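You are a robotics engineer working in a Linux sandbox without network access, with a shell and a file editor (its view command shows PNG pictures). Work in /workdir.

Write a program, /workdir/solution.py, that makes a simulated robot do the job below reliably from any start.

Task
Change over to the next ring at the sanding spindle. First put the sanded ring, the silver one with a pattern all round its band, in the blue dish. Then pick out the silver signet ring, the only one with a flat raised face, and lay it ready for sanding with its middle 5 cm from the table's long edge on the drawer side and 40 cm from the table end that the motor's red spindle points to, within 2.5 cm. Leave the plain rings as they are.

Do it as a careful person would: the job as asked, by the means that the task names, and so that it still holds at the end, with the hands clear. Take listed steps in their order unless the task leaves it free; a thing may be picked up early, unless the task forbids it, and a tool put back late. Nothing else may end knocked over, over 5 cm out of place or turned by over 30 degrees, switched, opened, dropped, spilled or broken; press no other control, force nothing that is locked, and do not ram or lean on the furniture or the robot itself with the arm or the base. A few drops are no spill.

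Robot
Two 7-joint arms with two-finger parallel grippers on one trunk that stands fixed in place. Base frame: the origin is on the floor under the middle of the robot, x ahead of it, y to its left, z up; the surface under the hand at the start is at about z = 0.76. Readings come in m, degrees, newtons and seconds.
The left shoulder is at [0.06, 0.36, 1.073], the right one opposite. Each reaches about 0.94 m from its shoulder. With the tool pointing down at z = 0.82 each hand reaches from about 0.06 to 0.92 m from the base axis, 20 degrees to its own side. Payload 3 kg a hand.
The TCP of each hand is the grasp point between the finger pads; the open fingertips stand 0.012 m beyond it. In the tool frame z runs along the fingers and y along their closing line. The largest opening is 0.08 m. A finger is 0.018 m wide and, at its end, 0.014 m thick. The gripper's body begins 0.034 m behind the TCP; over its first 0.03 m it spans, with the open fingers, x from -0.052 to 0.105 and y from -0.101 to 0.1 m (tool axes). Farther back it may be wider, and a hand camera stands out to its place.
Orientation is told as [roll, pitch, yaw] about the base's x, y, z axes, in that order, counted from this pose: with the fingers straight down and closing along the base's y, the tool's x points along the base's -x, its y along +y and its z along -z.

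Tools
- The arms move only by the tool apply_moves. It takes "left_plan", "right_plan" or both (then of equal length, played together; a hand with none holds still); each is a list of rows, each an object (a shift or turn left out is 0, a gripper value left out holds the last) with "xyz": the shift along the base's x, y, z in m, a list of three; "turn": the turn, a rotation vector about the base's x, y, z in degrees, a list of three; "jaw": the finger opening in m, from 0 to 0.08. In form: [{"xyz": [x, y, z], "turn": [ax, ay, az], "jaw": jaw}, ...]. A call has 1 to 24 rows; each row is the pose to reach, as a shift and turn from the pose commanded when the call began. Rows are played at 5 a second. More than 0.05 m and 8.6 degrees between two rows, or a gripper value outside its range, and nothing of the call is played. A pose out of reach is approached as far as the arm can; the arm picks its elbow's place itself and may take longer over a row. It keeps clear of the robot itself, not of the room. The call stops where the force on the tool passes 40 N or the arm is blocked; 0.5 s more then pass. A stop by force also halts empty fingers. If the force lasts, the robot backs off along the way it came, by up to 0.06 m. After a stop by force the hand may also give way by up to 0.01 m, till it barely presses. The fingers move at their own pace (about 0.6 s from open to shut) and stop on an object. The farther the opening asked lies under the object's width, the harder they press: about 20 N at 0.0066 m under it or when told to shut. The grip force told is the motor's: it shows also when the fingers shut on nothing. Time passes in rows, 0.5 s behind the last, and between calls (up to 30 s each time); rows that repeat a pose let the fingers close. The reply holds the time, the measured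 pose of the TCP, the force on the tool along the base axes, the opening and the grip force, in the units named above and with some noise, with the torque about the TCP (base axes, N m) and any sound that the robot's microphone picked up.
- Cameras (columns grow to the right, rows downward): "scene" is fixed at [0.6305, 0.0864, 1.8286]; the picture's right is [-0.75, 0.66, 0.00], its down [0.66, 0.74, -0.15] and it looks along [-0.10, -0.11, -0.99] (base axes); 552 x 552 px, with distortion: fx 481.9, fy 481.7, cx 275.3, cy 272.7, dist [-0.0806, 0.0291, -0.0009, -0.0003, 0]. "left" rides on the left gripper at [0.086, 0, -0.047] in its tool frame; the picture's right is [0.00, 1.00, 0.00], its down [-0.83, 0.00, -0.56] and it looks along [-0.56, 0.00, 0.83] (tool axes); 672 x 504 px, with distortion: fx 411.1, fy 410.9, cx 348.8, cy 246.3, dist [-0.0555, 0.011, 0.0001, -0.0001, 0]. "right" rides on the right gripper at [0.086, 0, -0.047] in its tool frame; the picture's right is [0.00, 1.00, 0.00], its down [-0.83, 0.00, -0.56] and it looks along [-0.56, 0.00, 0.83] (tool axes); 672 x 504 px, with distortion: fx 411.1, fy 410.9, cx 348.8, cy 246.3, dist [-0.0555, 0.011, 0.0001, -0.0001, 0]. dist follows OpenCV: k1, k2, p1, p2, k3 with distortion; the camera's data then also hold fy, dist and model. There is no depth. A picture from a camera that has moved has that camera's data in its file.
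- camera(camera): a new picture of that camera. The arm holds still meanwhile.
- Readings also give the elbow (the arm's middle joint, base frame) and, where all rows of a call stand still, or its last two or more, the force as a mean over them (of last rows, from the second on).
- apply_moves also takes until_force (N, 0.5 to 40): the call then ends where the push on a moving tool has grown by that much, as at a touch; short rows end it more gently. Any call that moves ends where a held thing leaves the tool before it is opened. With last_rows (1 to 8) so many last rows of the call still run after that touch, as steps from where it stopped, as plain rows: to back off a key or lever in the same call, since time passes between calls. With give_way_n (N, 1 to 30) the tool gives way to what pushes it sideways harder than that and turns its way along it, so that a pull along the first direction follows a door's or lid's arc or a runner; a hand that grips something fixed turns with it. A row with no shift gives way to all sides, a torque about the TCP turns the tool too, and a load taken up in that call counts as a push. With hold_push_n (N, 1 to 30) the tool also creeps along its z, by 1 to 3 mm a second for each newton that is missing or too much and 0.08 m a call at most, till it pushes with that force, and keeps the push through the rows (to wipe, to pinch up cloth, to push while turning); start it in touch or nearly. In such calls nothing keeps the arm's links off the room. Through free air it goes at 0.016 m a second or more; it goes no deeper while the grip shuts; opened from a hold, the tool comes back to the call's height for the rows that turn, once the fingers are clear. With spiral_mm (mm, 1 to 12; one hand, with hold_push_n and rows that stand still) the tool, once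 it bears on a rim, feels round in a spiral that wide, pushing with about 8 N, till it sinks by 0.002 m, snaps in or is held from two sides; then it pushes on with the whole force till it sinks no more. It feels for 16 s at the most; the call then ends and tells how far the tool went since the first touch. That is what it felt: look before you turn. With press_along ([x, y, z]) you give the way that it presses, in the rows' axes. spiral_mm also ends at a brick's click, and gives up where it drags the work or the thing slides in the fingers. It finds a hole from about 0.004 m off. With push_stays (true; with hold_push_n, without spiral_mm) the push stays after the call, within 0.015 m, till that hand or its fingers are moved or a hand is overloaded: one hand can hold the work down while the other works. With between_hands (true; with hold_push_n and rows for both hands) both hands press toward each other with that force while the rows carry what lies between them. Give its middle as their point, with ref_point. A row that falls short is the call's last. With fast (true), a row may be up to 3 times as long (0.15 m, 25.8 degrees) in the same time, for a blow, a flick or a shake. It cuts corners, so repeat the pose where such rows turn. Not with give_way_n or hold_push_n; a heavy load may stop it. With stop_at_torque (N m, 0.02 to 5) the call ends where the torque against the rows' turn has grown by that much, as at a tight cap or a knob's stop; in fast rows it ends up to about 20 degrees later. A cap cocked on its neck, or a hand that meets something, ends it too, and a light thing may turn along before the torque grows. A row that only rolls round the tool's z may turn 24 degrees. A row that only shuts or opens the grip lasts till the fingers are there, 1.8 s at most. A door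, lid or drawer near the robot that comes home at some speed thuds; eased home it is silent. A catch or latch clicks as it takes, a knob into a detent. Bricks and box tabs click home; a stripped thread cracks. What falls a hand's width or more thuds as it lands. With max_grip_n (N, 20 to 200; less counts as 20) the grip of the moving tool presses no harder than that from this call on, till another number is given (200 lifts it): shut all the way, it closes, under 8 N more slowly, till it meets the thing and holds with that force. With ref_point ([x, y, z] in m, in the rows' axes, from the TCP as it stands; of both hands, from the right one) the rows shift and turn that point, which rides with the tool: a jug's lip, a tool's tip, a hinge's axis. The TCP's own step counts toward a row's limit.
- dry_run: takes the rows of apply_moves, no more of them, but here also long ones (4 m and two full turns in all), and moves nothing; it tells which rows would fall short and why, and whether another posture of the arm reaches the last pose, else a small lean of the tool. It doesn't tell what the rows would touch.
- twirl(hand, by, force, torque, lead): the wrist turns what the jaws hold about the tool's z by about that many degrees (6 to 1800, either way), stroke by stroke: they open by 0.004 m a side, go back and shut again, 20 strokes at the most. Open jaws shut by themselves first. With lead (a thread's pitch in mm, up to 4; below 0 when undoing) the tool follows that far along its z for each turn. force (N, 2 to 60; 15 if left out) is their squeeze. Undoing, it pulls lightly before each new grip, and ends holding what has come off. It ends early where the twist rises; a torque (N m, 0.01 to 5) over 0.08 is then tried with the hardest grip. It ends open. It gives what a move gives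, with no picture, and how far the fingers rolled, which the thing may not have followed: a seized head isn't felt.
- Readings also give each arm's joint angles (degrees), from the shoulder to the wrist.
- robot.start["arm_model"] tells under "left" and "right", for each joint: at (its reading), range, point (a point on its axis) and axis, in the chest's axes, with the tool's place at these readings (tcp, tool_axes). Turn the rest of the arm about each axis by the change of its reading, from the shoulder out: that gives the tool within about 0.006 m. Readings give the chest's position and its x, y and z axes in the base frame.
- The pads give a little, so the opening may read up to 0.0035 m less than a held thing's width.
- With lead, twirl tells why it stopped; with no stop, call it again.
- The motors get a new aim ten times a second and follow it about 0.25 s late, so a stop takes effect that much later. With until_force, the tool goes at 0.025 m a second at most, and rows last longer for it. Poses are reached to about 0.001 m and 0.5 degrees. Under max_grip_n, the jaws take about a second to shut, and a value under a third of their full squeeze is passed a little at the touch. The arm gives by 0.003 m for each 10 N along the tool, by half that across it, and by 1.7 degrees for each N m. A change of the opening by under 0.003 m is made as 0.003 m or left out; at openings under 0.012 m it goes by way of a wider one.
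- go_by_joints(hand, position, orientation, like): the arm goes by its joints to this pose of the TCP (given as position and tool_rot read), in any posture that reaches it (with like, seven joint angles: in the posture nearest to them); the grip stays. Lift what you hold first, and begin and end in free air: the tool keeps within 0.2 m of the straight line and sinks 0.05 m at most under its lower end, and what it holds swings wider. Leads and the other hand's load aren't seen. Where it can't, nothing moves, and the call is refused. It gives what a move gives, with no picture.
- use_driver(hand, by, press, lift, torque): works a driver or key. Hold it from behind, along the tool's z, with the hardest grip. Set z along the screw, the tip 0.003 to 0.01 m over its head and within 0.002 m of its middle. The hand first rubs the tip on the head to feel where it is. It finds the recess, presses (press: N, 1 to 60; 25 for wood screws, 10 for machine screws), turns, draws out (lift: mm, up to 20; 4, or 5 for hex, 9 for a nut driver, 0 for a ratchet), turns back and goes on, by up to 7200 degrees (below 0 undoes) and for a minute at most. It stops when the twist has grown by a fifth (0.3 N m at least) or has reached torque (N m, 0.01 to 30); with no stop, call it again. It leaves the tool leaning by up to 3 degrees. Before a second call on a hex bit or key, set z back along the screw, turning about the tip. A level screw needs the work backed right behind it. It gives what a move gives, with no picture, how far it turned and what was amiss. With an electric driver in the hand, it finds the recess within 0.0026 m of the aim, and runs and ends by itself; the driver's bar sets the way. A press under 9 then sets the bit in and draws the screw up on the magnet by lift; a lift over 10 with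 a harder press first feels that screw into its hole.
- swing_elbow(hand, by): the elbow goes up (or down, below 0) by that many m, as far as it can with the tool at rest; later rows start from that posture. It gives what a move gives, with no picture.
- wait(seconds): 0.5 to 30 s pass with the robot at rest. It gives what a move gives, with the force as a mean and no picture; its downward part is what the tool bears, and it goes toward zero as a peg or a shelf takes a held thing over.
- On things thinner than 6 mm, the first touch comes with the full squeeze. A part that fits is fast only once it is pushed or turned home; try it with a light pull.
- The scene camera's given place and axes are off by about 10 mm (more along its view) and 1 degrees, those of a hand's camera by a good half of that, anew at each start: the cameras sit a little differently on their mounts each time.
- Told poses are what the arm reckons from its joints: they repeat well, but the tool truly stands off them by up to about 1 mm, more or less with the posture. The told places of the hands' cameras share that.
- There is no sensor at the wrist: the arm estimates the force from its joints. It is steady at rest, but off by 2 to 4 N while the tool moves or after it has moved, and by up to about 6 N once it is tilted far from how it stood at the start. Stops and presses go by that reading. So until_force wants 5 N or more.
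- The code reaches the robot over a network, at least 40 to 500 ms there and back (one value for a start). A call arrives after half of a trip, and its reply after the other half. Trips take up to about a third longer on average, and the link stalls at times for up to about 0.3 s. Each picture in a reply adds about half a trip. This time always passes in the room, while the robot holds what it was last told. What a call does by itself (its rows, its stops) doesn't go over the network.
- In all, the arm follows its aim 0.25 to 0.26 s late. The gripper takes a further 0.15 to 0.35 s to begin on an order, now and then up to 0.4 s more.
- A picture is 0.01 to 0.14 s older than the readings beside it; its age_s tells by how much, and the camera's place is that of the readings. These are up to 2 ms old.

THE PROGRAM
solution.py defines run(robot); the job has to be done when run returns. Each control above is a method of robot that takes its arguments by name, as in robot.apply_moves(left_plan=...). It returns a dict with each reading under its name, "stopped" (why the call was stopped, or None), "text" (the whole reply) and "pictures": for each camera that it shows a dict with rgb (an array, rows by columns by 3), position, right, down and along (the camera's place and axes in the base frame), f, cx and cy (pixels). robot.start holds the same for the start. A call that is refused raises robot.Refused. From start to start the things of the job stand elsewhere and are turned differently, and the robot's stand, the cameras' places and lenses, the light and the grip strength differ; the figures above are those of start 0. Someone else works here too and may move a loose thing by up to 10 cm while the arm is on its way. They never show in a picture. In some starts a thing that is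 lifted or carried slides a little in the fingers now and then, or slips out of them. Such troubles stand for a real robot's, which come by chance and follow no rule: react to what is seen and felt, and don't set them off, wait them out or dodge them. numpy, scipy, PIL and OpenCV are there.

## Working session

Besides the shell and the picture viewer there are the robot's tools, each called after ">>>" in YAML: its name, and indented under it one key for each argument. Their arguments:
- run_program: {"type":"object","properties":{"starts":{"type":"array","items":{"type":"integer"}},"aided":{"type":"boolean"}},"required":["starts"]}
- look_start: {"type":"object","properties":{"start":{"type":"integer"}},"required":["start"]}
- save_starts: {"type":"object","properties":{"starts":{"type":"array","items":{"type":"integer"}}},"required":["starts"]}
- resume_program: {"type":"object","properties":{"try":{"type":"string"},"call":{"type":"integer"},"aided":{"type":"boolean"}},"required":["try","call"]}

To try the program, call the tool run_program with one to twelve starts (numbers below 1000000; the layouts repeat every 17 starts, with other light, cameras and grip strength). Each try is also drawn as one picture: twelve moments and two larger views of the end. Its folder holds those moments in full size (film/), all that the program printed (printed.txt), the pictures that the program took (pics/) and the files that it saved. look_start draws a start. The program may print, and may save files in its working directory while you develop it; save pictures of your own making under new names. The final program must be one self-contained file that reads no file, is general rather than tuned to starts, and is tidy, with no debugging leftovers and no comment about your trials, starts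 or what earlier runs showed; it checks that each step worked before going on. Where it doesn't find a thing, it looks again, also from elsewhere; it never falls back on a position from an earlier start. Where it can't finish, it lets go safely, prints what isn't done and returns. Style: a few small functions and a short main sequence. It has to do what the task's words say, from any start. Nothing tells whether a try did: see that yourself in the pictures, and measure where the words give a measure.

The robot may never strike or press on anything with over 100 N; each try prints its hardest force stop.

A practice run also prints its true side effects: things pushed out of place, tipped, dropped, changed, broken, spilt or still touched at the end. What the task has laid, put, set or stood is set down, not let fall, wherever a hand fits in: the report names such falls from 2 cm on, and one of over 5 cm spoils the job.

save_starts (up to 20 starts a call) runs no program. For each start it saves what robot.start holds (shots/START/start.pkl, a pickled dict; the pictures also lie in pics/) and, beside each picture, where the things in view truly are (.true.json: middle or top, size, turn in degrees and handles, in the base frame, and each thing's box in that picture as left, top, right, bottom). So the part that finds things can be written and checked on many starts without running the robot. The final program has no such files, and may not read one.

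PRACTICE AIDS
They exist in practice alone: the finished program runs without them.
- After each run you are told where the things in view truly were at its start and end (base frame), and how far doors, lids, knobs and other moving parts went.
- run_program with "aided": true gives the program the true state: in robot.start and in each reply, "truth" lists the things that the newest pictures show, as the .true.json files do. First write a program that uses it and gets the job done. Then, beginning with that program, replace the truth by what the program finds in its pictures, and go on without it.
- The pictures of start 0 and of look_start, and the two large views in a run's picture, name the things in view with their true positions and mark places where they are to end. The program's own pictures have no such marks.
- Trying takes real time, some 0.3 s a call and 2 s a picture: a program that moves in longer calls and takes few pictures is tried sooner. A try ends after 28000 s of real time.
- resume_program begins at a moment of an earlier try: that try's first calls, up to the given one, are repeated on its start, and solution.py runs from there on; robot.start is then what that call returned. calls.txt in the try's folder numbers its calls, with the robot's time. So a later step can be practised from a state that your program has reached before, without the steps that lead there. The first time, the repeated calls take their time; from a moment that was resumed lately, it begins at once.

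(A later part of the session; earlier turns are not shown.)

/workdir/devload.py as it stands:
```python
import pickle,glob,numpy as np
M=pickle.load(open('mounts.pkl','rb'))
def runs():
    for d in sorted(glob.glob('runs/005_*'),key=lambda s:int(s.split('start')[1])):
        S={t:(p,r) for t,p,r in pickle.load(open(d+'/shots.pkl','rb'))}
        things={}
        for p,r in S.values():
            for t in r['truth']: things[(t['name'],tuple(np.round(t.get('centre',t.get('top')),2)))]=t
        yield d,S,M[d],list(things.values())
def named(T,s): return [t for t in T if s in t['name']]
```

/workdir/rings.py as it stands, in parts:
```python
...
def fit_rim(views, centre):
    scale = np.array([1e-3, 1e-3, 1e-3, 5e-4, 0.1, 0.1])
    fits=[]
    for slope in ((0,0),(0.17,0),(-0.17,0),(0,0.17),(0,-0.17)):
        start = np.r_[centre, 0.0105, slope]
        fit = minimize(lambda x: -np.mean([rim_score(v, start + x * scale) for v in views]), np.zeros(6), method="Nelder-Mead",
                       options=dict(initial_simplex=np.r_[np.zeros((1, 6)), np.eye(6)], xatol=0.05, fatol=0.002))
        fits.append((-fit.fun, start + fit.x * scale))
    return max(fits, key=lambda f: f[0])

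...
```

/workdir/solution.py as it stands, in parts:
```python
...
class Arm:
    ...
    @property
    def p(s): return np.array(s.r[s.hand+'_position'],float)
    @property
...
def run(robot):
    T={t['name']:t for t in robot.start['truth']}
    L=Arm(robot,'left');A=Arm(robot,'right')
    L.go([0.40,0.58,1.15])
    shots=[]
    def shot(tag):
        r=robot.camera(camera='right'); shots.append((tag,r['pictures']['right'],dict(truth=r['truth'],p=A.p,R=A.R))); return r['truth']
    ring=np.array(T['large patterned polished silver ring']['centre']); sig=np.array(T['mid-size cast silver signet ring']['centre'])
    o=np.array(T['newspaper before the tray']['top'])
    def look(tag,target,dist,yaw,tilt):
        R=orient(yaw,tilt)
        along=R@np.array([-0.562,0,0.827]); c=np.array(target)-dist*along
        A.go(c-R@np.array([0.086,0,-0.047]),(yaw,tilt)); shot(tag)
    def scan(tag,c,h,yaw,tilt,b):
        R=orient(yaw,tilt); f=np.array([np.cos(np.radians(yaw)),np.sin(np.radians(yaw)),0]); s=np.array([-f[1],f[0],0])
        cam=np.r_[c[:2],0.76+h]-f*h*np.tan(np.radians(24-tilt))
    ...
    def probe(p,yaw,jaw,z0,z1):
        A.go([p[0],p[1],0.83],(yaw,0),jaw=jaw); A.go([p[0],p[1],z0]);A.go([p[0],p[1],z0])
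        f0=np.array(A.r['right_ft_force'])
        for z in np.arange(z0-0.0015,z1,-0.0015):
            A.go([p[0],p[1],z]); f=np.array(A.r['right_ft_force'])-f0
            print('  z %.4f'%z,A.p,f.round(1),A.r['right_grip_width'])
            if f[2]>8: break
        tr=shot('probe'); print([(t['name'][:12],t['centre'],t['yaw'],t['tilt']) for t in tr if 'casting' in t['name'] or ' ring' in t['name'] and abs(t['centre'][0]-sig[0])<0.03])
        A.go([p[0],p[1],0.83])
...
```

View /workdir/viz/a.png

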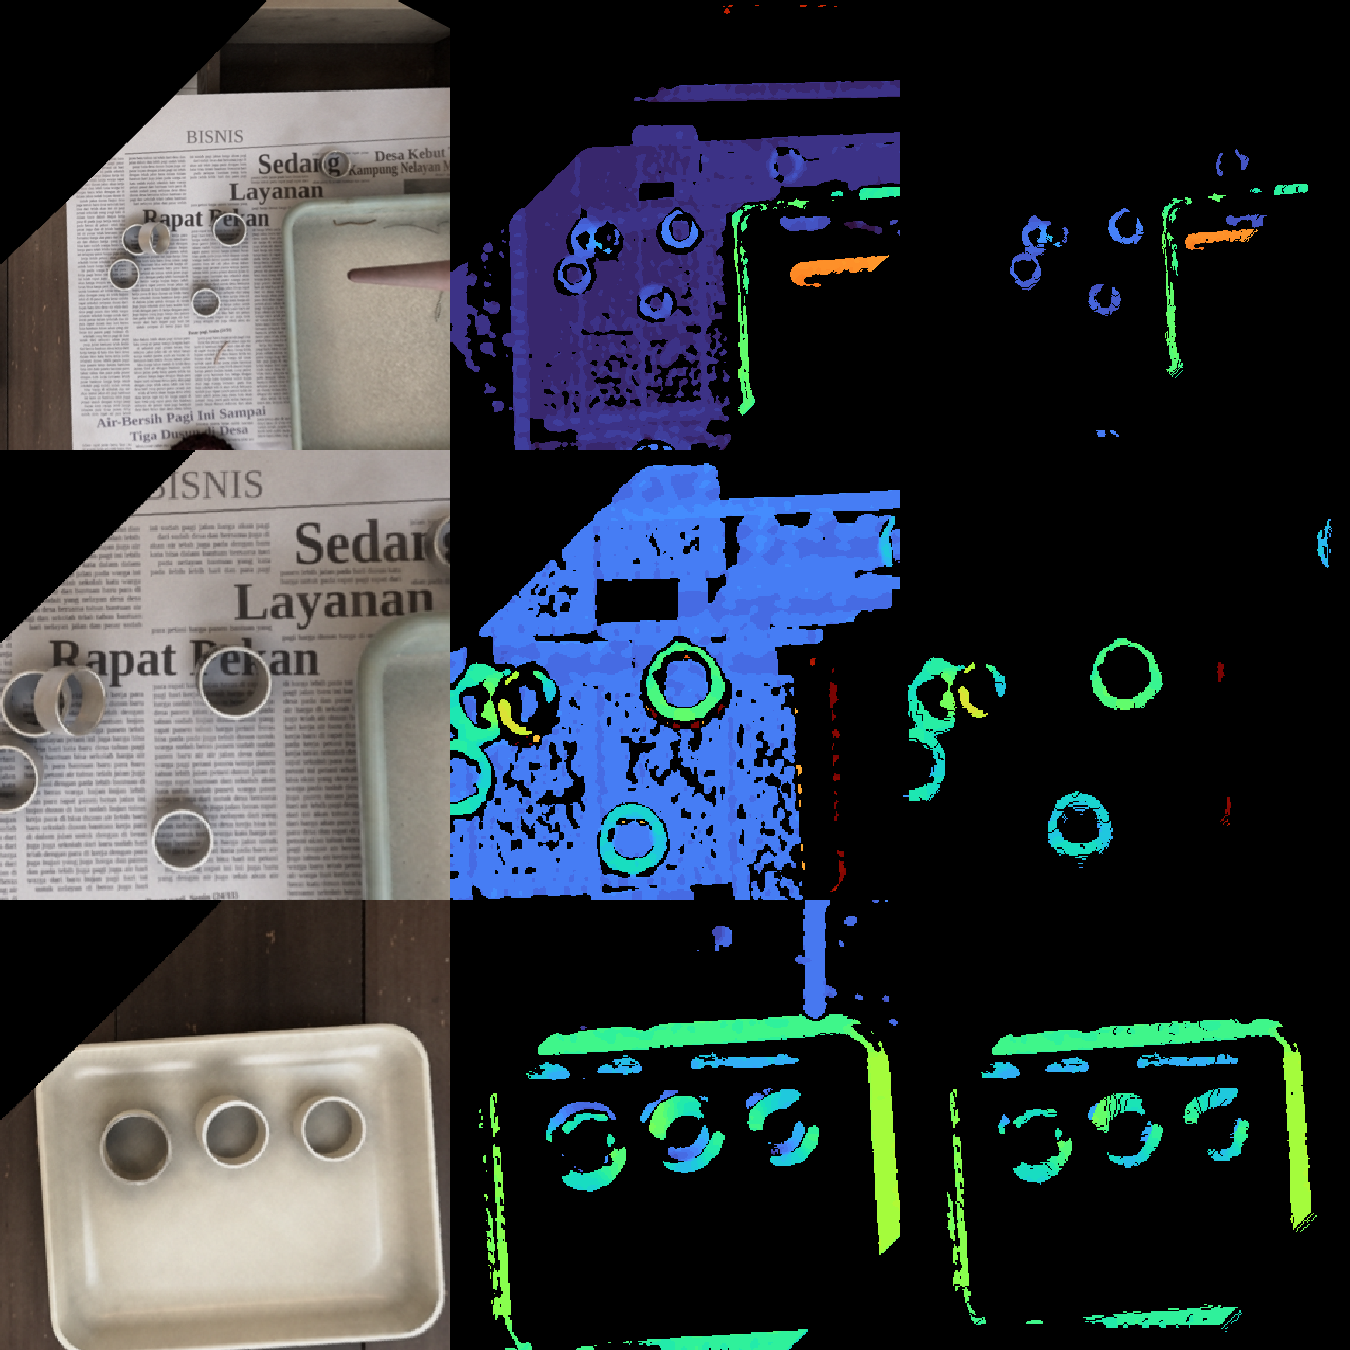

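```bash
cd /workdir; cat > main.py <<'E'
"""Puts the patterned ring in the blue dish, then lays the signet ring ready for sanding.

The right hand does the work. It calibrates its camera on the printed paper, measures the table's
edges, finds rings by their rims, and maps what stands around a ring before it reaches for it.
"""
from collections import namedtuple

import cv2
import numpy as np
from scipy.ndimage import maximum_filter
from scipy.optimize import least_squares, minimize
from scipy.signal import fftconvolve
from scipy.spatial.transform import Rotation

TABLE_Z = 0.761
FROM_LONG_EDGE, FROM_END, TOLERANCE = 0.05, 0.40, 0.025
DISH_SIZE, DISH_FLOOR, DISH_RIM = np.array([0.125, 0.100]), 0.003, 0.016

CAMERA_AT = np.array([0.086, 0.0, -0.047])
CAMERA_ALONG = np.array([-0.562, 0.0, 0.827])
SHOULDER, REACH = np.array([0.06, -0.36]), 0.83
FINGERTIP, WIDE_OPEN = 0.012, 0.08
CARRY_Z, HIGH_Z = TABLE_Z + 0.048, TABLE_Z + 0.13
UP = np.array([0.0, 0.0, 1.0])
ANGLES = np.linspace(0, 2 * np.pi, 72, endpoint=False)
CIRCLE = np.stack([np.cos(ANGLES), np.sin(ANGLES), 0 * ANGLES], -1)

Ring = namedtuple("Ring", "top radius slope quality pattern")
Kind = namedtuple("Kind", "name height likeness")
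Pose = namedtuple("Pose", "position yaw tilt")

SANDED = Kind("patterned ring", 0.0135, lambda r: r.pattern / 0.055 * (r.radius > 0.0111))
SIGNET = Kind("signet ring", 0.0095, lambda r: np.hypot(*r.slope) / 0.11 * (np.hypot(*r.slope) < 0.33) * (r.quality > 0.55))


class NotDone(Exception):
    """The job can't be finished."""


class Setback(Exception):
    """A step went wrong in a way that a new look and a new try can mend."""


def tool_axes(yaw, tilt):
    """The tool's axes, turned by yaw about the vertical and tilted about its closing line."""
    return Rotation.from_euler("yz", [tilt, yaw], degrees=True).as_matrix() @ np.diag([-1.0, 1.0, -1.0])


def plane_grid(centre, reach, z, step):
    x, y = np.meshgrid(*[c + np.arange(-reach, reach, step) for c in centre[:2]], indexing="ij")
    return np.stack([x, y, np.full_like(x, z)], -1)


def apart(a, b):
    return np.linalg.norm(np.asarray(a)[..., :2] - np.asarray(b)[..., :2], axis=-1)


# ---------------------------------------------------------------- camera and arm

class View:
    """A picture of the hand camera with its geometry; `clear` masks out the hand itself."""

    def __init__(self, picture, tcp, tool, jaw, mount):
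        self.picture, self.tcp, self.tool, self.jaw = picture, tcp, tool, jaw
        self.rgb = np.asarray(picture["rgb"])
        self.grey = cv2.cvtColor(self.rgb, cv2.COLOR_RGB2GRAY)
        self.soft = cv2.GaussianBlur(np.log(self.grey.astype(np.float32) + 20), (0, 0), 0.7)
        self.focal = np.array([picture["f"], picture.get("fy", picture["f"])])
        self.middle = np.array([picture["cx"], picture["cy"]])
        self.remount(mount)
        self.mask_hand()

    def remount(self, mount):
        told = Rotation.from_matrix(np.array([self.picture[k] for k in ("right", "down", "along")]).T)
        self.place = np.array(self.picture["position"]) + told.apply(mount[:3])
        self.axes = (told * Rotation.from_rotvec(mount[3:])).as_matrix()

    def mask_hand(self):
        inner = self.jaw / 2 - 0.002
        finger = [(inner, 0.013), (inner + 0.018, 0.013), (inner, -0.034), (inner + 0.032, -0.024), (inner + 0.032, -0.034)]
        parts = [[(x, side * y, z) for x in (-0.012, 0.012) for y, z in finger] for side in (-1, 1)]
        parts.append([(x, y, -0.026) for x in (-0.03, 0.024) for y in (-0.1, 0.1)])
        self.clear = np.ones_like(self.soft)
        for part in parts:
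            outline = self.project(self.tcp + np.array(part) @ self.tool.T)
            cv2.fillConvexPoly(self.clear, cv2.convexHull(outline.astype(np.int32)), 0)

    def bend(self, flat):
        k1, k2 = self.picture.get("dist", (0, 0))[:2]
        r2 = (flat ** 2).sum(-1, keepdims=True)
        return 1 + k1 * r2 + k2 * r2 ** 2

    def project(self, points):
        local = (points - self.place) @ self.axes
        flat = np.clip(local[..., :2] / np.maximum(local[..., 2:], 1e-3), -2, 2)
        return flat * self.bend(flat) * self.focal + self.middle

    def on_plane(self, pixels, z):
        flat = bent = (pixels - self.middle) / self.focal
        for _ in range(5):
            flat = bent / self.bend(flat)
        rays = np.concatenate([flat, np.ones_like(flat[..., :1])], -1) @ self.axes.T
        return self.place + rays * (z - self.place[2]) / np.minimum(rays[..., 2:], -1e-3)

    def sample(self, image, points):
        """The image's values where a 2D array of base-frame points shows in it."""
        return cv2.remap(image, self.project(points).astype(np.float32), None, cv2.INTER_LINEAR)


class Hand:
    """The right hand: its moves, its pictures, and the tall things that it has to keep clear of."""

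    def __init__(self, robot):
        self.robot, self.reading = robot, robot.start
        self.tilt, self.yaw = self.reading["right_tool_rot"][1:]
        self.mount, self.tall, self.holding = np.zeros(6), np.zeros((0, 3)), False

    @property
    def position(self):
        return np.array(self.reading["right_position"], float)

    @property
    def axes(self):
        return Rotation.from_euler("xyz", self.reading["right_tool_rot"], degrees=True).as_matrix() @ tool_axes(0, 0)

    @property
    def jaw(self):
        return self.reading["right_grip_width"]

    def way_to(self, pose, step):
        start, end = np.r_[self.position, self.yaw, self.tilt], np.r_[pose.position, pose.yaw, pose.tilt]
        count = max(np.linalg.norm((end - start)[:3]) / step, np.linalg.norm((end - start)[3:]) / 7.5, 1)
        return [Pose(p[:3], *p[3:]) for p in np.linspace(start, end, int(np.ceil(count)) + 1)[1:]]

    def rows(self, poses):
        turns = [Rotation.from_matrix(tool_axes(p.yaw, p.tilt) @ self.axes.T).as_rotvec(degrees=True) for p in poses]
        return [{"xyz": (p.position - self.position).tolist(), "turn": t.tolist()} for p, t in zip(poses, turns)]

    def play(self, rows, **options):
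        self.reading = self.robot.apply_moves(right_plan=rows, **options)
        if self.holding and self.jaw < 0.006:
            self.holding = False
            raise Setback("the ring slipped out of the fingers")
        return self.reading["stopped"]

    def move(self, pose, step=0.04):
        """Goes straight to a pose through free air."""
        way = self.way_to(pose, step)
        for first in range(0, len(way), 23):
            rows = self.rows(way[first:first + 23])
            try:
                stopped = self.play(rows + rows[-1:])
            finally:
                camera_side = self.axes[:, 0]
                self.yaw = (np.degrees(np.arctan2(-camera_side[1], -camera_side[0])) + 100) % 360 - 100
                self.tilt = np.degrees(np.arcsin(camera_side[2]))
            if stopped:
                raise Setback(f"the arm was stopped: {stopped}")

    def stroke(self, length, step, **options):
        """Goes along the fingers (back, if below 0); tells whether it was stopped on the way."""
        count = min(int(np.ceil(abs(length) / step)), 23)
        shifts = np.linspace(0, length, count + 1)[1:, None] * self.axes[:, 2]
        return bool(self.play([{"xyz": s.tolist()} for s in np.r_[shifts, shifts[-1:]]], **options))

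    def set_jaw(self, width):
        self.holding = False
        self.play([{"jaw": float(width)}] * 5)

    def travel(self, pose, lowest=CARRY_Z):
        """Goes to a pose by the lowest way that keeps the hand clear of the tall things."""
        for z in np.arange(max(lowest, min(self.position[2], pose.position[2])), 1.3, 0.01):
            start, end = (np.r_[p[:2], max(p[2], z)] for p in (self.position, pose.position))
            for share in (0, 0.5):
                corners = np.array([np.r_[start, self.yaw, self.tilt],
                                    np.r_[start + share * (end - start), self.yaw, self.tilt], np.r_[end, pose.yaw, pose.tilt]])
                way = np.r_[np.linspace(*corners[:2], 15), np.linspace(*corners[1:], 30)]
                gaps = [clearances(self.tall, Pose(p[:3], *p[3:]), max(self.jaw, 0.03)).min() for p in way]
                if min(gaps) >= min(0.015, gaps[0] - 0.001, gaps[-1] - 0.001) and min(gaps) > 0.002:
                    for corner in np.r_[corners, [np.r_[pose.position, pose.yaw, pose.tilt]]]:
                        if np.linalg.norm(corner[:3] - self.position) > 0.002 or abs(corner[3] - self.yaw) > 1:
                            self.move(Pose(corner[:3], *corner[3:]))
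                    return
        raise Setback("there is no clear way for the hand")

    def picture(self):
        picture = self.robot.camera(camera="right")["pictures"]["right"]
        return View(picture, self.position, self.axes, self.jaw, self.mount)

    def look(self, spot, distance, yaw, tilt=0, aside=(0, 0, 0)):
        """A picture of a spot on the table, from farther off where tall things stand near it."""
        axes = tool_axes(yaw, tilt)
        for further in np.arange(0, 0.3, 0.02):
            camera = np.r_[spot[:2], TABLE_Z] - axes @ CAMERA_ALONG * (distance + further)
            pose = Pose(camera - axes @ CAMERA_AT + tool_axes(yaw, 0) @ aside, yaw, tilt)
            if clearances(self.tall, pose, WIDE_OPEN).min() > 0.025:
                break
        self.travel(pose)
        return self.picture()


def park_left_hand(robot):
    shift = np.array([0.40, 0.58, 1.15]) - robot.start["left_position"]
    count = int(np.linalg.norm(shift) / 0.04) + 1
    if robot.apply_moves(left_plan=[{"xyz": (shift * (k + 1) / count).tolist()} for k in range(count)])["stopped"]:
        raise NotDone("the left hand could not get out of the way")


# ---------------------------------------------------------------- the bench

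def table_features(view, grid):
    keys, codes = cv2.SIFT_create(3000).detectAndCompute(view.sample(view.grey, grid), None)
    step = grid[1, 1] - grid[0, 0]
    return grid[0, 0] + np.array([(k.pt[1], k.pt[0], 0) for k in keys]).reshape(-1, 3) * step, codes


def fit_mount(views, centre):
    """The camera's offset on its mount under which the print lines up in all views, or None."""
    found = [table_features(view, plane_grid(centre, 0.2, TABLE_Z, 0.0007)) for view in views]
    pairs = []
    for a, b in zip(*np.triu_indices(len(views), 1)):
        if min(len(found[a][0]), len(found[b][0])) < 20:
            continue
        matches = cv2.BFMatcher().knnMatch(found[a][1], found[b][1], k=2)
        matches = [(m.queryIdx, m.trainIdx) for m, n in matches if m.distance < 0.75 * n.distance]
        if len(matches) >= 20:
            here, there = (found[k][0][list(index)] for k, index in zip((a, b), zip(*matches)))
            good = np.flatnonzero(cv2.estimateAffine2D(here[:, :2] * 1e3, there[:, :2] * 1e3, ransacReprojThreshold=1.2)[1])
            good = good[:: 1 + len(good) // 120]
            if len(good) >= 15:
                pairs.append((views[a], views[a].project(here[good]), views[b], views[b].project(there[good])))

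    def misfit_mm(x):
        for view in views:
            view.remount(x[:6] / 1e3)
        z = TABLE_Z + x[6] / 1e3
        gaps = [1e3 * (a.on_plane(in_a, z) - b.on_plane(in_b, z))[:, :2].ravel() for a, in_a, b, in_b in pairs]
        return np.concatenate(gaps + [x / 100])

    fit = least_squares(misfit_mm, np.zeros(7), loss="soft_l1", f_scale=0.5)
    return fit.x[:6] / 1e3 if len(pairs) >= 4 and np.median(np.abs(fit.fun)) < 0.6 else None


def overview(hand, shift=0.0):
    """Pictures from high up of the part of the table that the hand can work on."""
    stands = [((0.72, -0.15), 0.36, 0, 0), ((0.47, -0.24), 0.42, 0, 25), ((0.55, -0.08), 0.42, 0, 20), ((0.50, 0.08), 0.38, 0, 25)]
    return [hand.look(np.add(spot, shift), *how) for spot, *how in stands]


def calibrate(hand, views):
    """Calibrates the camera over the most richly printed part of the table, and tells where that is."""
    places, _ = table_features(views[-1], plane_grid(views[-1].place, 0.4, TABLE_Z, 0.001))
    if len(places):
        centre = places[np.argmax([(apart(places, p) < 0.08).sum() for p in places])]
        close = views[-1:]
        for stands in ([(0, 0), (65, 15), (130, 0)], [(100, 15), (40, 0), (-20, 10)]):
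            close += [hand.look(centre, 0.24, yaw, tilt) for yaw, tilt in stands]
            mount = fit_mount(close, centre)
            if mount is not None:
                hand.mount = mount
                for view in views:
                    view.remount(mount)
                    view.mask_hand()
                return centre
    raise NotDone("the hand camera could not be calibrated")


def best_edge(views, through, headings, offsets, span):
    """The line with the most bright floor outside and dark table inside: (length seen, inward normal, offset)."""
    best = (0, None, None)
    for heading in np.radians(headings):
        inward, along = np.array([np.cos(heading), np.sin(heading), 0]), np.array([np.sin(heading), np.cos(heading) * -1, 0])
        lines = through + offsets[:, None, None] * inward + np.arange(*span, 0.004)[:, None] * along
        drop, seen = 0, 0
        for view in views:
            outside, inside = (np.array([view.sample(i, lines + s * inward) for i in (view.soft, view.clear)]) for s in (-0.002, 0.002))
            clear = (outside[1] > 0.99) & (inside[1] > 0.99)
            drop, seen = drop + np.tanh((outside[0] - inside[0]) / 0.6) * clear, seen + clear
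        length = (drop / np.maximum(seen, 1)).sum(1) * 0.004
        if length.max() > best[0]:
            best = (length.max(), inward, offsets[length.argmax()])
    return best


def find_ready_spot(views):
    """The signet's place. The robot stands at the drawer side, from where the spindle points to the right."""
    origin = np.array([0.55, 0.0, TABLE_Z])
    length, leftward, offset = best_edge(views, origin, np.arange(75, 105, 0.5), np.arange(-0.6, -0.05, 0.001), (-0.3, 0.4))
    if length < 0.2:
        return None
    end = origin + offset * leftward
    heading = np.degrees(np.arctan2(leftward[1], leftward[0])) - 90
    length, forward, offset = best_edge(views, end, [heading], np.arange(-0.4, 0.05, 0.001), (-0.25, 0.0))
    return end + (offset + FROM_LONG_EDGE) * forward + FROM_END * leftward if length > 0.08 else None


def find_dish(views, around, reach):
    """The middle of the blue dish and the directions of its sides, or None."""
    grid = plane_grid(around, reach, TABLE_Z + DISH_RIM - 0.003, 0.002)
    votes = 0
    for view in views:
        red, _, blue = np.moveaxis(cv2.blur(view.rgb, (3, 3)).astype(np.float32), -1, 0)
        clear = view.sample(view.clear, grid) > 0.99
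        found = (view.sample(np.float32(blue > 1.25 * red + 14), grid) > 0.5) & clear
        found = cv2.morphologyEx(found.astype(np.uint8), cv2.MORPH_OPEN, np.ones((2, 2)))
        patches = [c for c in cv2.findContours(found, cv2.RETR_EXTERNAL, cv2.CHAIN_APPROX_SIMPLE)[0] if cv2.contourArea(c) > 25]
        if patches:
            largest = max(patches, key=cv2.contourArea)
            near = [c for c in patches if np.linalg.norm(c.mean(0) - largest.mean(0)) < 50]
            cv2.fillConvexPoly(found, cv2.convexHull(np.concatenate(near)), 1)
        votes = votes + (2.0 * found - 1) * clear
    best = (np.prod(DISH_SIZE) / 0.002 ** 2 * 0.12, None)
    for heading in np.radians(np.arange(0, 180, 6)):
        sides = np.array([[np.cos(heading), np.sin(heading)], [-np.sin(heading), np.cos(heading)]])
        shape = (np.abs(plane_grid((0, 0), 0.082, 0, 0.002)[..., :2] @ sides.T) < DISH_SIZE / 2).all(-1)
        cover = fftconvolve(np.sign(votes), shape, "same")
        if cover.max() > best[0]:
            best = (cover.max(), (np.r_[grid[np.unravel_index(cover.argmax(), cover.shape)][:2], TABLE_Z + DISH_FLOOR], sides))
    return best[1]


def scan(hand, spot, distance, reach, top):
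    """Points on the edges of all that stands up around a spot, by a plane sweep over three pictures."""
    base = distance / 7
    first, *others = [hand.look(spot, distance, 45, 10, aside) for aside in ((0, 0, 0), (base, 0, 0), (0, base, 0))]
    return relief(first, others, spot, reach, top, distance / 350)


def relief(first, others, spot, reach, top, step):
    grid = plane_grid(first.on_plane(first.project(np.r_[spot[:2], TABLE_Z + top / 4]), TABLE_Z), reach, TABLE_Z, step)
    depth = first.place[2] - TABLE_Z
    shrinks = 1 / np.arange(0.98, depth / (depth - top), 0.007)

    def smooth(image):
        return cv2.GaussianBlur(image, (0, 0), 2.0)

    def detail(view, points):
        image, clear = np.moveaxis(view.sample(np.dstack([view.soft, cv2.erode(view.clear, np.ones((9, 9)), borderValue=0)]), points), -1, 0)
        image = image - smooth(image)
        return image, smooth(image ** 2), clear

    a, aa, seen = detail(first, grid)
    edges = (cv2.Canny(first.sample(cv2.GaussianBlur(first.grey, (0, 0), 0.8), grid), 12, 30) > 0) & (seen > 0.99)
    scores = []
    for shrink in shrinks:
        details = [detail(view, first.place + (grid - first.place) * shrink) for view in others]
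        scores.append(np.mean([(2 * smooth(a * b) / (aa + bb + 2e-4) * clear)[edges] for b, bb, clear in details], 0))
    scores = np.array(scores)
    best, layer = scores.max(0), scores.argmax(0)
    rival = np.where(np.abs(np.arange(len(shrinks))[:, None] - layer) > 3, scores, -1).max(0)
    points = first.place + (grid[edges] - first.place) * shrinks[layer][:, None]
    points = points[(best > 0.7) & (best - rival > 0.1) & (points[:, 2] > TABLE_Z + 0.005)]
    crowd = [(np.linalg.norm(points - p, axis=1) < 7 * step).sum() for p in points]
    return points[np.array(crowd) >= 7].reshape(-1, 3)


# ---------------------------------------------------------------- rings

def rim_map(view, grid):
    """How much each point of a 0.5 mm grid looks like the middle of a thin, bright, ring-sized circle."""
    image = cv2.GaussianBlur(view.sample(view.soft, grid), (0, 0), 0.7)
    xx, xy, yy = (cv2.Sobel(image, cv2.CV_32F, *order) / 4 for order in ((0, 2), (1, 1), (2, 0)))
    across = yy - xx - 2j * xy
    ridge = np.maximum(np.abs(across) - xx - yy, 0) / 2
    field = across / (np.abs(across) + 1e-6) * ridge / (ridge + 0.02)
    x, y = np.mgrid[-0.015:0.015:61j, -0.015:0.015:61j]
    bands = [np.exp(-0.5 * ((np.hypot(x, y) - radius) / 0.0005) ** 2) for radius in (0.0095, 0.0103, 0.0111, 0.0119)]
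    votes = [fftconvolve(field, band * np.exp(-2j * np.arctan2(y, x)) / band.sum(), "same").real for band in bands]
    return cv2.dilate(np.max(votes, 0).astype(np.float32), np.ones((3, 3)))


def rim_candidates(views, spot, reach, heights, least):
    """Places where the views agree on a ring's top rim, the clearest first."""
    level = heights.mean()
    grid = plane_grid(spot, reach + 0.03, level, 0.0005)
    layers = [plane_grid(spot, reach, z, 0.001) for z in heights]
    total, count = np.zeros((2, len(heights), *layers[0].shape[:2]), np.float32)
    for view in views:
        seen = cv2.erode(view.sample(view.clear, grid), np.ones((41, 41)))
        rims = rim_map(view, grid) * seen
        for k, layer in enumerate(layers):
            through = view.place + (layer - view.place) * (level - view.place[2]) / (heights[k] - view.place[2])
            index = ((through - grid[0, 0])[..., 1::-1] / 0.0005).astype(np.float32)
            total[k] += cv2.remap(rims, index, None, cv2.INTER_LINEAR)
            count[k] += cv2.remap(seen, index, None, cv2.INTER_LINEAR)
    score = total / np.maximum(count, min(2, len(views)))
    best, found = score.max(0), []
    for i, j in sorted(np.argwhere((best == maximum_filter(best, 15)) & (best > least)), key=lambda ij: -best[tuple(ij)]):
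        place = layers[score[:, i, j].argmax()][i, j]
        if all(apart(place, other) > 0.008 for other in found):
            found.append(place)
    return found


def rim_points(top, radius, slope, offsets=(0.0,)):
    points = CIRCLE * (radius + np.reshape(offsets, (-1, 1, 1)))
    points[..., 2] = radius * CIRCLE[:, :2] @ slope
    return top + points


def rim_quality(views, top, radius, slope):
    points = rim_points(top, radius, slope, (-0.0012, 0, 0.0012))
    inner, rim, outer = np.concatenate([view.sample(view.soft, points) for view in views], 1)
    return np.tanh((rim - (inner + outer) / 2 - np.abs(inner - outer) / 4) / 0.15).mean()


def climb(score, start, steps):
    """A nearby maximum of score(x), found in about the given steps: (its value, x)."""
    options = {"initial_simplex": np.eye(len(start) + 1, len(start), -1), "xatol": 0.05, "fatol": 0.002}
    fit = minimize(lambda x: -score(start + x * steps), 0 * start, method="Nelder-Mead", options=options)
    return -fit.fun, start + fit.x * steps


def band_pattern(view, top, radius):
    """The contrast along the side of the band that faces the camera."""
    toward = np.arctan2(*(view.place - top)[1::-1]) + np.linspace(-0.9, 0.9, 48)
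    band = top + (radius + 0.0006) * np.stack([np.cos(toward), np.sin(toward), 0 * toward], -1)
    strip = view.sample(view.soft, band - np.linspace(0.003, 0.007, 5)[:, None, None] * UP)
    return np.abs(strip - cv2.blur(strip, (13, 1))).mean()


def measure_ring(views, top):
    """Fits the top rim in 3D. It is level on an even band and rises toward the face of a signet."""
    views = [v for v in views if v.sample(v.clear, rim_points(top, 0.013, (0, 0))).mean() > 0.9] or views
    starts = [np.r_[top, 0.0105, slope] for slope in ((0, 0), (0.17, 0), (-0.17, 0), (0, 0.17), (0, -0.17))]
    steps = np.array([0.001, 0.001, 0.001, 0.0005, 0.1, 0.1])
    quality, x = max((climb(lambda x: rim_quality(views, x[:3], x[3], x[4:]), s, steps) for s in starts), key=lambda f: f[0])
    return Ring(x[:3], x[3], x[4:], quality * (len(views) > 1), np.median([band_pattern(v, x[:3], x[3]) for v in views]))


def inspect(hand, spot):
    """The rings around a spot, measured from three sides, and the pictures."""
    views = [hand.look(spot, 0.17, yaw) for yaw in (-10, 35, 80)]
    tops = rim_candidates(views, spot, 0.10, TABLE_Z + np.arange(0.005, 0.034, 0.001), 0.3)
    rings = [measure_ring(views, top) for top in tops[:10]]
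    return [ring for ring in rings if ring.quality > 0.42], views


def search_spots(hand, hint):
    """Where to look for a ring: at the hint, then wherever fresh overviews show something like a rim."""
    if hint is not None:
        yield hint
    for shift in (0.0, 0.05):
        views = overview(hand, shift)
        tops = rim_candidates(views, (0.58, -0.08), 0.34, TABLE_Z + np.arange(0.008, 0.03, 0.003), 0.2)
        tops = [top for top in tops if apart(top, SHOULDER) < REACH][:14]
        yield from tops if hint is None else sorted(tops, key=lambda top: apart(top, hint))


def find_ring(hand, kind, hint):
    """The ring of that kind and the rings around it, with the pictures that show them."""
    visited = []
    for spot in search_spots(hand, hint):
        if any(apart(spot, other) < 0.05 for other in visited):
            continue
        for _ in range(3):
            visited.append(spot)
            rings, views = inspect(hand, spot)
            rings.sort(key=kind.likeness, reverse=True)
            if not rings or kind.likeness(rings[0]) < 0.7:
                break
            if kind.likeness(rings[0]) > 1 and apart(rings[0].top, spot) < 0.04:
                return rings[0], rings[1:], views
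            spot = rings[0].top
    raise NotDone(f"the {kind.name} was not found")


# ---------------------------------------------------------------- gripping and setting down

def clearances(points, pose, jaw):
    """The gaps between points and the hand's parts, over the hand's whole way in along its fingers."""
    finger = jaw / 2 + 0.0145
    parts = np.array([  # tool x from and to, half the span in y, tool z of the leading face
        (-0.009, 0.009, finger, FINGERTIP), (-0.010, 0.010, finger + 0.006, -0.008), (-0.011, 0.011, finger + 0.013, -0.016),
        (-0.030, 0.030, 0.102, -0.034), (-0.054, 0.0, 0.017, -0.044), (0.0, 0.115, 0.025, -0.040), (-0.055, 0.055, 0.102, -0.100)])
    x, y, z = ((points - pose.position) @ tool_axes(pose.yaw, pose.tilt)).T[..., None]
    outside = np.array([np.maximum(parts[:, 0] - x, x - parts[:, 1]), np.abs(y) - parts[:, 2], z - parts[:, 3]])
    gaps = np.linalg.norm(np.maximum(outside, 0), axis=0) + np.minimum(outside.max(0), 0)
    return gaps.min(0, initial=1.0)


def roomiest_pose(hand, foot, tip_height, jaw, obstacles, tilts):
    """The pose over a ring's foot with the most room around the hand, of those that the arm reaches."""
    def crowding(pose):
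        gaps = clearances(obstacles, pose, jaw)
        return np.exp(-gaps / np.r_[[0.003] * 3, [0.005] * 4]).sum() + 0.004 * abs(pose.tilt) + 0.0005 * abs(pose.yaw - 45)

    poses = [Pose(foot + UP * tip_height - tool_axes(yaw, tilt)[:, 2] * FINGERTIP * (1 + abs(tilt) / 100), yaw, tilt)
             for tilt in tilts for yaw in range(-48, 160, 4)]
    reachable = [p for p in poses if apart(p.position - 0.21 * tool_axes(p.yaw, p.tilt)[:, 2], SHOULDER) < REACH]
    if not reachable:
        raise NotDone("a ring or its place is out of reach")
    return min(reachable, key=crowding)


def backed_off(pose, distance):
    return pose._replace(position=pose.position - tool_axes(pose.yaw, pose.tilt)[:, 2] * distance)


def sighted_shift(view, ring):
    """How far the ring lies from where it was measured, by a last picture from just above it."""
    tops = rim_candidates([view], ring.top, 0.012, ring.top[2:], 0.25)
    fits = [climb(lambda xy: rim_quality([view], np.r_[xy, ring.top[2]], ring.radius, ring.slope), top[:2], 0.001)
            for top in [ring.top] + tops[:1]]
    quality, xy = max(fits, key=lambda f: f[0])
    if quality < 0.25 or apart(xy, ring.top) > 0.006:
        raise Setback("the ring is no longer where it was")
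    return np.r_[xy - ring.top[:2], 0]


def pick(hand, kind, ring, neighbours):
    """Grips the ring across its band and lifts it; tells how its foot hangs from the TCP, in tool axes."""
    foot, jaw = ring.top - UP * kind.height, 2 * ring.radius + 0.0075
    around = scan(hand, ring.top, 0.20, 0.07, 0.055)
    obstacles = np.concatenate([around[apart(around, ring.top) > ring.radius + 0.004], hand.tall]
                               + [rim_points(n.top, n.radius + 0.0006, n.slope)[0] for n in neighbours])
    pose = roomiest_pose(hand, foot, 0.0035, jaw, obstacles, (0, -7, -14))
    hand.set_jaw(jaw)
    hand.travel(backed_off(pose, 0.04))
    shift = sighted_shift(hand.picture(), ring)
    pose = pose._replace(position=pose.position + shift)
    hand.move(backed_off(pose, 0.02), 0.01)
    hand.move(backed_off(pose, 0.02))
    hand.stroke(0.02, 0.003, until_force=7)
    if hand.position[2] > pose.position[2] + 0.003:
        raise Setback("a finger came down on something")
    hand.set_jaw(0)
    if abs(hand.jaw - 2 * ring.radius) > 0.005:
        raise Setback("the fingers did not close on the ring")
    hand.holding = True
    hang = hand.axes.T @ (foot + shift - hand.position)
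    hand.stroke(hand.position[2] - max(CARRY_Z, hand.position[2] + 0.02), 0.008)
    return hang


def set_down(hand, place, hang, yaw):
    """Lowers the held ring until it touches, lets go and draws back."""
    pose = Pose(place - tool_axes(yaw, hand.tilt) @ hang, yaw, hand.tilt)
    hand.travel(backed_off(pose, CARRY_Z - pose.position[2]))
    if not hand.stroke((hand.position[2] - pose.position[2]) - 0.005, 0.005, until_force=6):
        hand.stroke(0.009, 0.001, until_force=5)
    hand.set_jaw(hand.jaw + 0.010)
    withdraw(hand)


def withdraw(hand):
    """Draws the hand back along its fingers and opens it; a ring that it still holds is set down first."""
    if hand.holding:
        hand.stroke(min(hand.position[2] - TABLE_Z - FINGERTIP, 0.1), 0.005, until_force=6)
    if hand.jaw < 0.026:
        hand.set_jaw(0.032)
    if hand.position[2] < HIGH_Z:
        hand.stroke(hand.position[2] - HIGH_Z, 0.02)
    hand.set_jaw(WIDE_OPEN)


# ---------------------------------------------------------------- the job

def hover_over_dish(hand, middle):
    """Carries the ring over the blue dish, following the dish if it has been moved."""
    z = CARRY_Z
    for _ in range(8):
        hand.travel(Pose(np.r_[middle[:2], z], 10, hand.tilt))
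        dish = find_dish([hand.picture()], middle, 0.22)
        if dish is not None and z == CARRY_Z and apart(dish[0], middle) < 0.012:
            return dish[0]
        middle, z = (middle, z + 0.07) if dish is None else (dish[0], CARRY_Z)
        if z > HIGH_Z + 0.15:
            break
    raise NotDone("the blue dish was not found")


def bring(hand, kind, hint, has_arrived, deliver):
    """Picks and delivers a ring until a fresh look shows it in its place."""
    for _ in range(7):
        try:
            ring, neighbours, views = find_ring(hand, kind, hint)
            hint = ring.top
            if has_arrived(ring, views):
                return
            hang = pick(hand, kind, ring, neighbours)
            try:
                deliver(hang)
            finally:
                hint = hand.position
        except Setback as setback:
            print(f"{kind.name}: {setback}; looking again")
            withdraw(hand)
    raise NotDone(f"the {kind.name} could not be brought to its place")


def put_sanded_ring_in_dish(hand, hint, dish_middle):
    def in_dish(ring, views):
        dish = find_dish(views, ring.top, 0.15)
        return dish is not None and (np.abs(dish[1] @ (ring.top - dish[0])[:2]) < DISH_SIZE / 2 - 0.016).all()

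    bring(hand, SANDED, hint, in_dish, lambda hang: set_down(hand, hover_over_dish(hand, dish_middle), hang, hand.yaw))


def lay_signet_ready(hand, spot):
    obstacles = np.concatenate([scan(hand, spot, 0.22, 0.08, 0.055), hand.tall])

    def deliver(hang):
        set_down(hand, spot, hang, roomiest_pose(hand, spot, 0.0035, 0.034, obstacles, [hand.tilt]).yaw)

    bring(hand, SIGNET, None, lambda ring, views: apart(ring.top, spot) < TOLERANCE / 2, deliver)


def survey(hand):
    """Calibrates and maps the bench; tells where the printed paper, the dish and the signet's place are."""
    views = overview(hand)
    paper = calibrate(hand, views)
    for shift in (-0.06, 0.06, None):
        ready, dish = find_ready_spot(views), find_dish(views, (0.6, -0.1), 0.42)
        if ready is not None and dish is not None:
            points = scan(hand, ready + (0.08, 0.10, 0), 0.32, 0.2, 0.13)
            hand.tall = points[points[:, 2] > TABLE_Z + 0.033]
            return paper, dish[0], ready
        if shift is not None:
            views = overview(hand, shift)
    raise NotDone("the table's corner or the blue dish was not found")


def run(robot):
    hand, left_to_do = Hand(robot), ["put the patterned ring in the blue dish", "lay the signet ring ready"]
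    try:
        park_left_hand(robot)
        paper, dish, ready = survey(hand)
        put_sanded_ring_in_dish(hand, paper, dish)
        left_to_do.pop(0)
        lay_signet_ready(hand, ready)
        print("Done.")
    except (NotDone, Setback, robot.Refused) as reason:
        print(f"Not done: {' and '.join(left_to_do)} ({reason}).")
    withdraw(hand)
E
cat > dbg.py <<'E'


# ======== development wrapper ========
import pickle as _pk, time as _time, functools as _ft
_LOG=[];_F=open('log.txt','w');_VIEWS=[]
def _p(*a): print(*a,file=_F,flush=True)
def _s(x):
    if isinstance(x,View): return 'V%d'%x.n
    if isinstance(x,Ring): return 'Ring(%s r%.1f s%.2f q%.2f p%.3f%s)'%(np.round(x.top,4).tolist(),x.radius*1e3,np.hypot(*x.slope),x.quality,x.pattern,''.join(' %s=%s'%(k,_s(getattr(x,k))) for k in x._fields[5:]))
    if isinstance(x,Kind): return x.name
    if isinstance(x,Hand): return 'H'
    if isinstance(x,np.ndarray): return str(np.round(x,4).tolist()) if x.size<9 else 'arr%s'%(x.shape,)
    if isinstance(x,(list,tuple)): return '('+', '.join(_s(y) for y in x[:12])+')'
    if isinstance(x,float): return '%.4g'%x
    return str(x)[:60]
def _wrap(name):
    f=globals()[name]
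    def g(*a,**k):
        t=_time.process_time()
        try: r=f(*a,**k)
        except Exception as e:
            _p(name,'RAISES',repr(e)); raise
        _p(name,_s(a)[:150],'->',_s(r),'[%.1fs]'%(_time.process_time()-t))
        if name in('scan',): _LOG.append((name,a[1:],r))
        if name=='roomiest_pose': _p('   gaps',np.round(clearances(a[4],r,a[3])*1e3,1)); _LOG.append((name,a[1:],tuple(r)))
        return r
    globals()[name]=g
for _n in 'fit_mount calibrate best_edge find_ready_spot find_dish scan inspect roomiest_pose sighted_shift pick set_down find_loose'.split():
    if _n in globals(): _wrap(_n)
_pic=Hand.picture
def _picture(self):
    v=_pic(self); v.n=len(_VIEWS); _VIEWS.append((v.picture,v.tcp,v.tool,v.jaw,self.robot.last_truth)); _LOG[:1]=[('mount',self.mount)] if not _LOG or _LOG[0][0]=='mount' else _LOG[:1]
    return v
Hand.picture=_picture
class _Spy:
    def __init__(s,r): s.r=r; s.start=r.start; s.Refused=r.Refused; s.seen={}; s.last_truth=None; s.n=0; s.note(r.start)
    def note(s,r):
        s.last_truth=r.get('truth')
        for t in r.get('truth') or []:
            if 'centre' in t and any(k in t['name'] for k in('patterned','signet','dish')):
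                v=(tuple(t['centre']),t.get('tilt'))
                if t['name'] not in s.seen or np.abs(np.subtract(v[0],s.seen[t['name']][0])).max()>0.0015 or abs(v[1]-s.seen[t['name']][1])>3: _p('      TRUTH',t['name'],v); s.seen[t['name']]=v
    def camera(s,**k):
        r=s.r.camera(**k); s.note(r); return r
    def apply_moves(s,**k):
        r=s.r.apply_moves(**k); s.n+=1; plan=k.get('right_plan')
        if plan and (r['stopped'] or r['right_position'][2]<0.83 or 'jaw' in plan[0]):
            _p('   mv#%d t%.1f'%(s.n,r['time']),len(plan),{a:b for a,b in k.items() if a!='right_plan'},plan[0].get('jaw',''),r['right_position'],r['right_tool_rot'],'w',r['right_grip_width'],'g',r['right_grasp_force'],'F',r['right_ft_force'],r['stopped'] or '',[l for l in r['text'].split('\n') if 'sound' in l or 'hear' in l] or '')
        return r
    def __getattr__(s,n): return getattr(s.r,n)
_run=run
def run(robot):
    try: _run(_Spy(robot))
    finally: _pk.dump((_VIEWS,_LOG),open('views.pkl','wb'))
E
cat main.py dbg.py > solution.py
cat > t_ov.py <<'E'
from main import *
from devload import *
import time
for d,S,m,T in runs():
    V=[View(S[k][0],S[k][1]['p'],S[k][1]['R'],0.08,m) for k in ('o0','o1','o2')]
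    o=np.array(named(T,'before')[0]['top']); t=time.time()
    r=find_ready_spot(V); dish=find_dish(V,(0.6,-0.1),0.42); t1=time.time()
    tops=rim_candidates(V,(0.58,-0.08),0.34,TABLE_Z+np.arange(0.008,0.03,0.003),0.2)
    lab=[]
    for p in tops:
        n=min(named(T,' ring'),key=lambda t:apart(t['centre'],p)); lab.append(('S' if 'signet' in n['name'] else 'P' if 'patt' in n['name'] else 'r') if apart(n['centre'],p)<0.008 else '.')
    places,_=table_features(V[-1],plane_grid(V[-1].place,0.4,TABLE_Z,0.001)); centre = places[np.argmax([(apart(places, p) < 0.08).sum() for p in places])]
    print(d[-7:],np.round((r-o-[0.01,-0.06,0])*1e3)[:2],np.round((dish[0]-named(T,'sanded')[0]['centre'])*1e3)[:2],''.join(lab),np.round(centre-o,3),round(t1-t,1),round(time.time()-t1,1))
E
python3 t_ov.py
```

```text
_start0 [-1.  1.] [5. 3.] r.P..r.r.r...... [ 0.053  0.026 -0.001] 8.8 4.9Traceback (most recent call last):
  File "/workdir/t_ov.py", line 13, in <module>
    print(d[-7:],np.round((r-o-[0.01,-0.06,0])*1e3)[:2],np.round((dish[0]-named(T,'sanded')[0]['centre'])*1e3)[:2],''.join(lab),np.round(centre-o,3),round(t1-t,1),round(time.time()-t1,1))
                           ~^~
TypeError: unsupported operand type(s) for -: 'NoneType' and 'float'
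```

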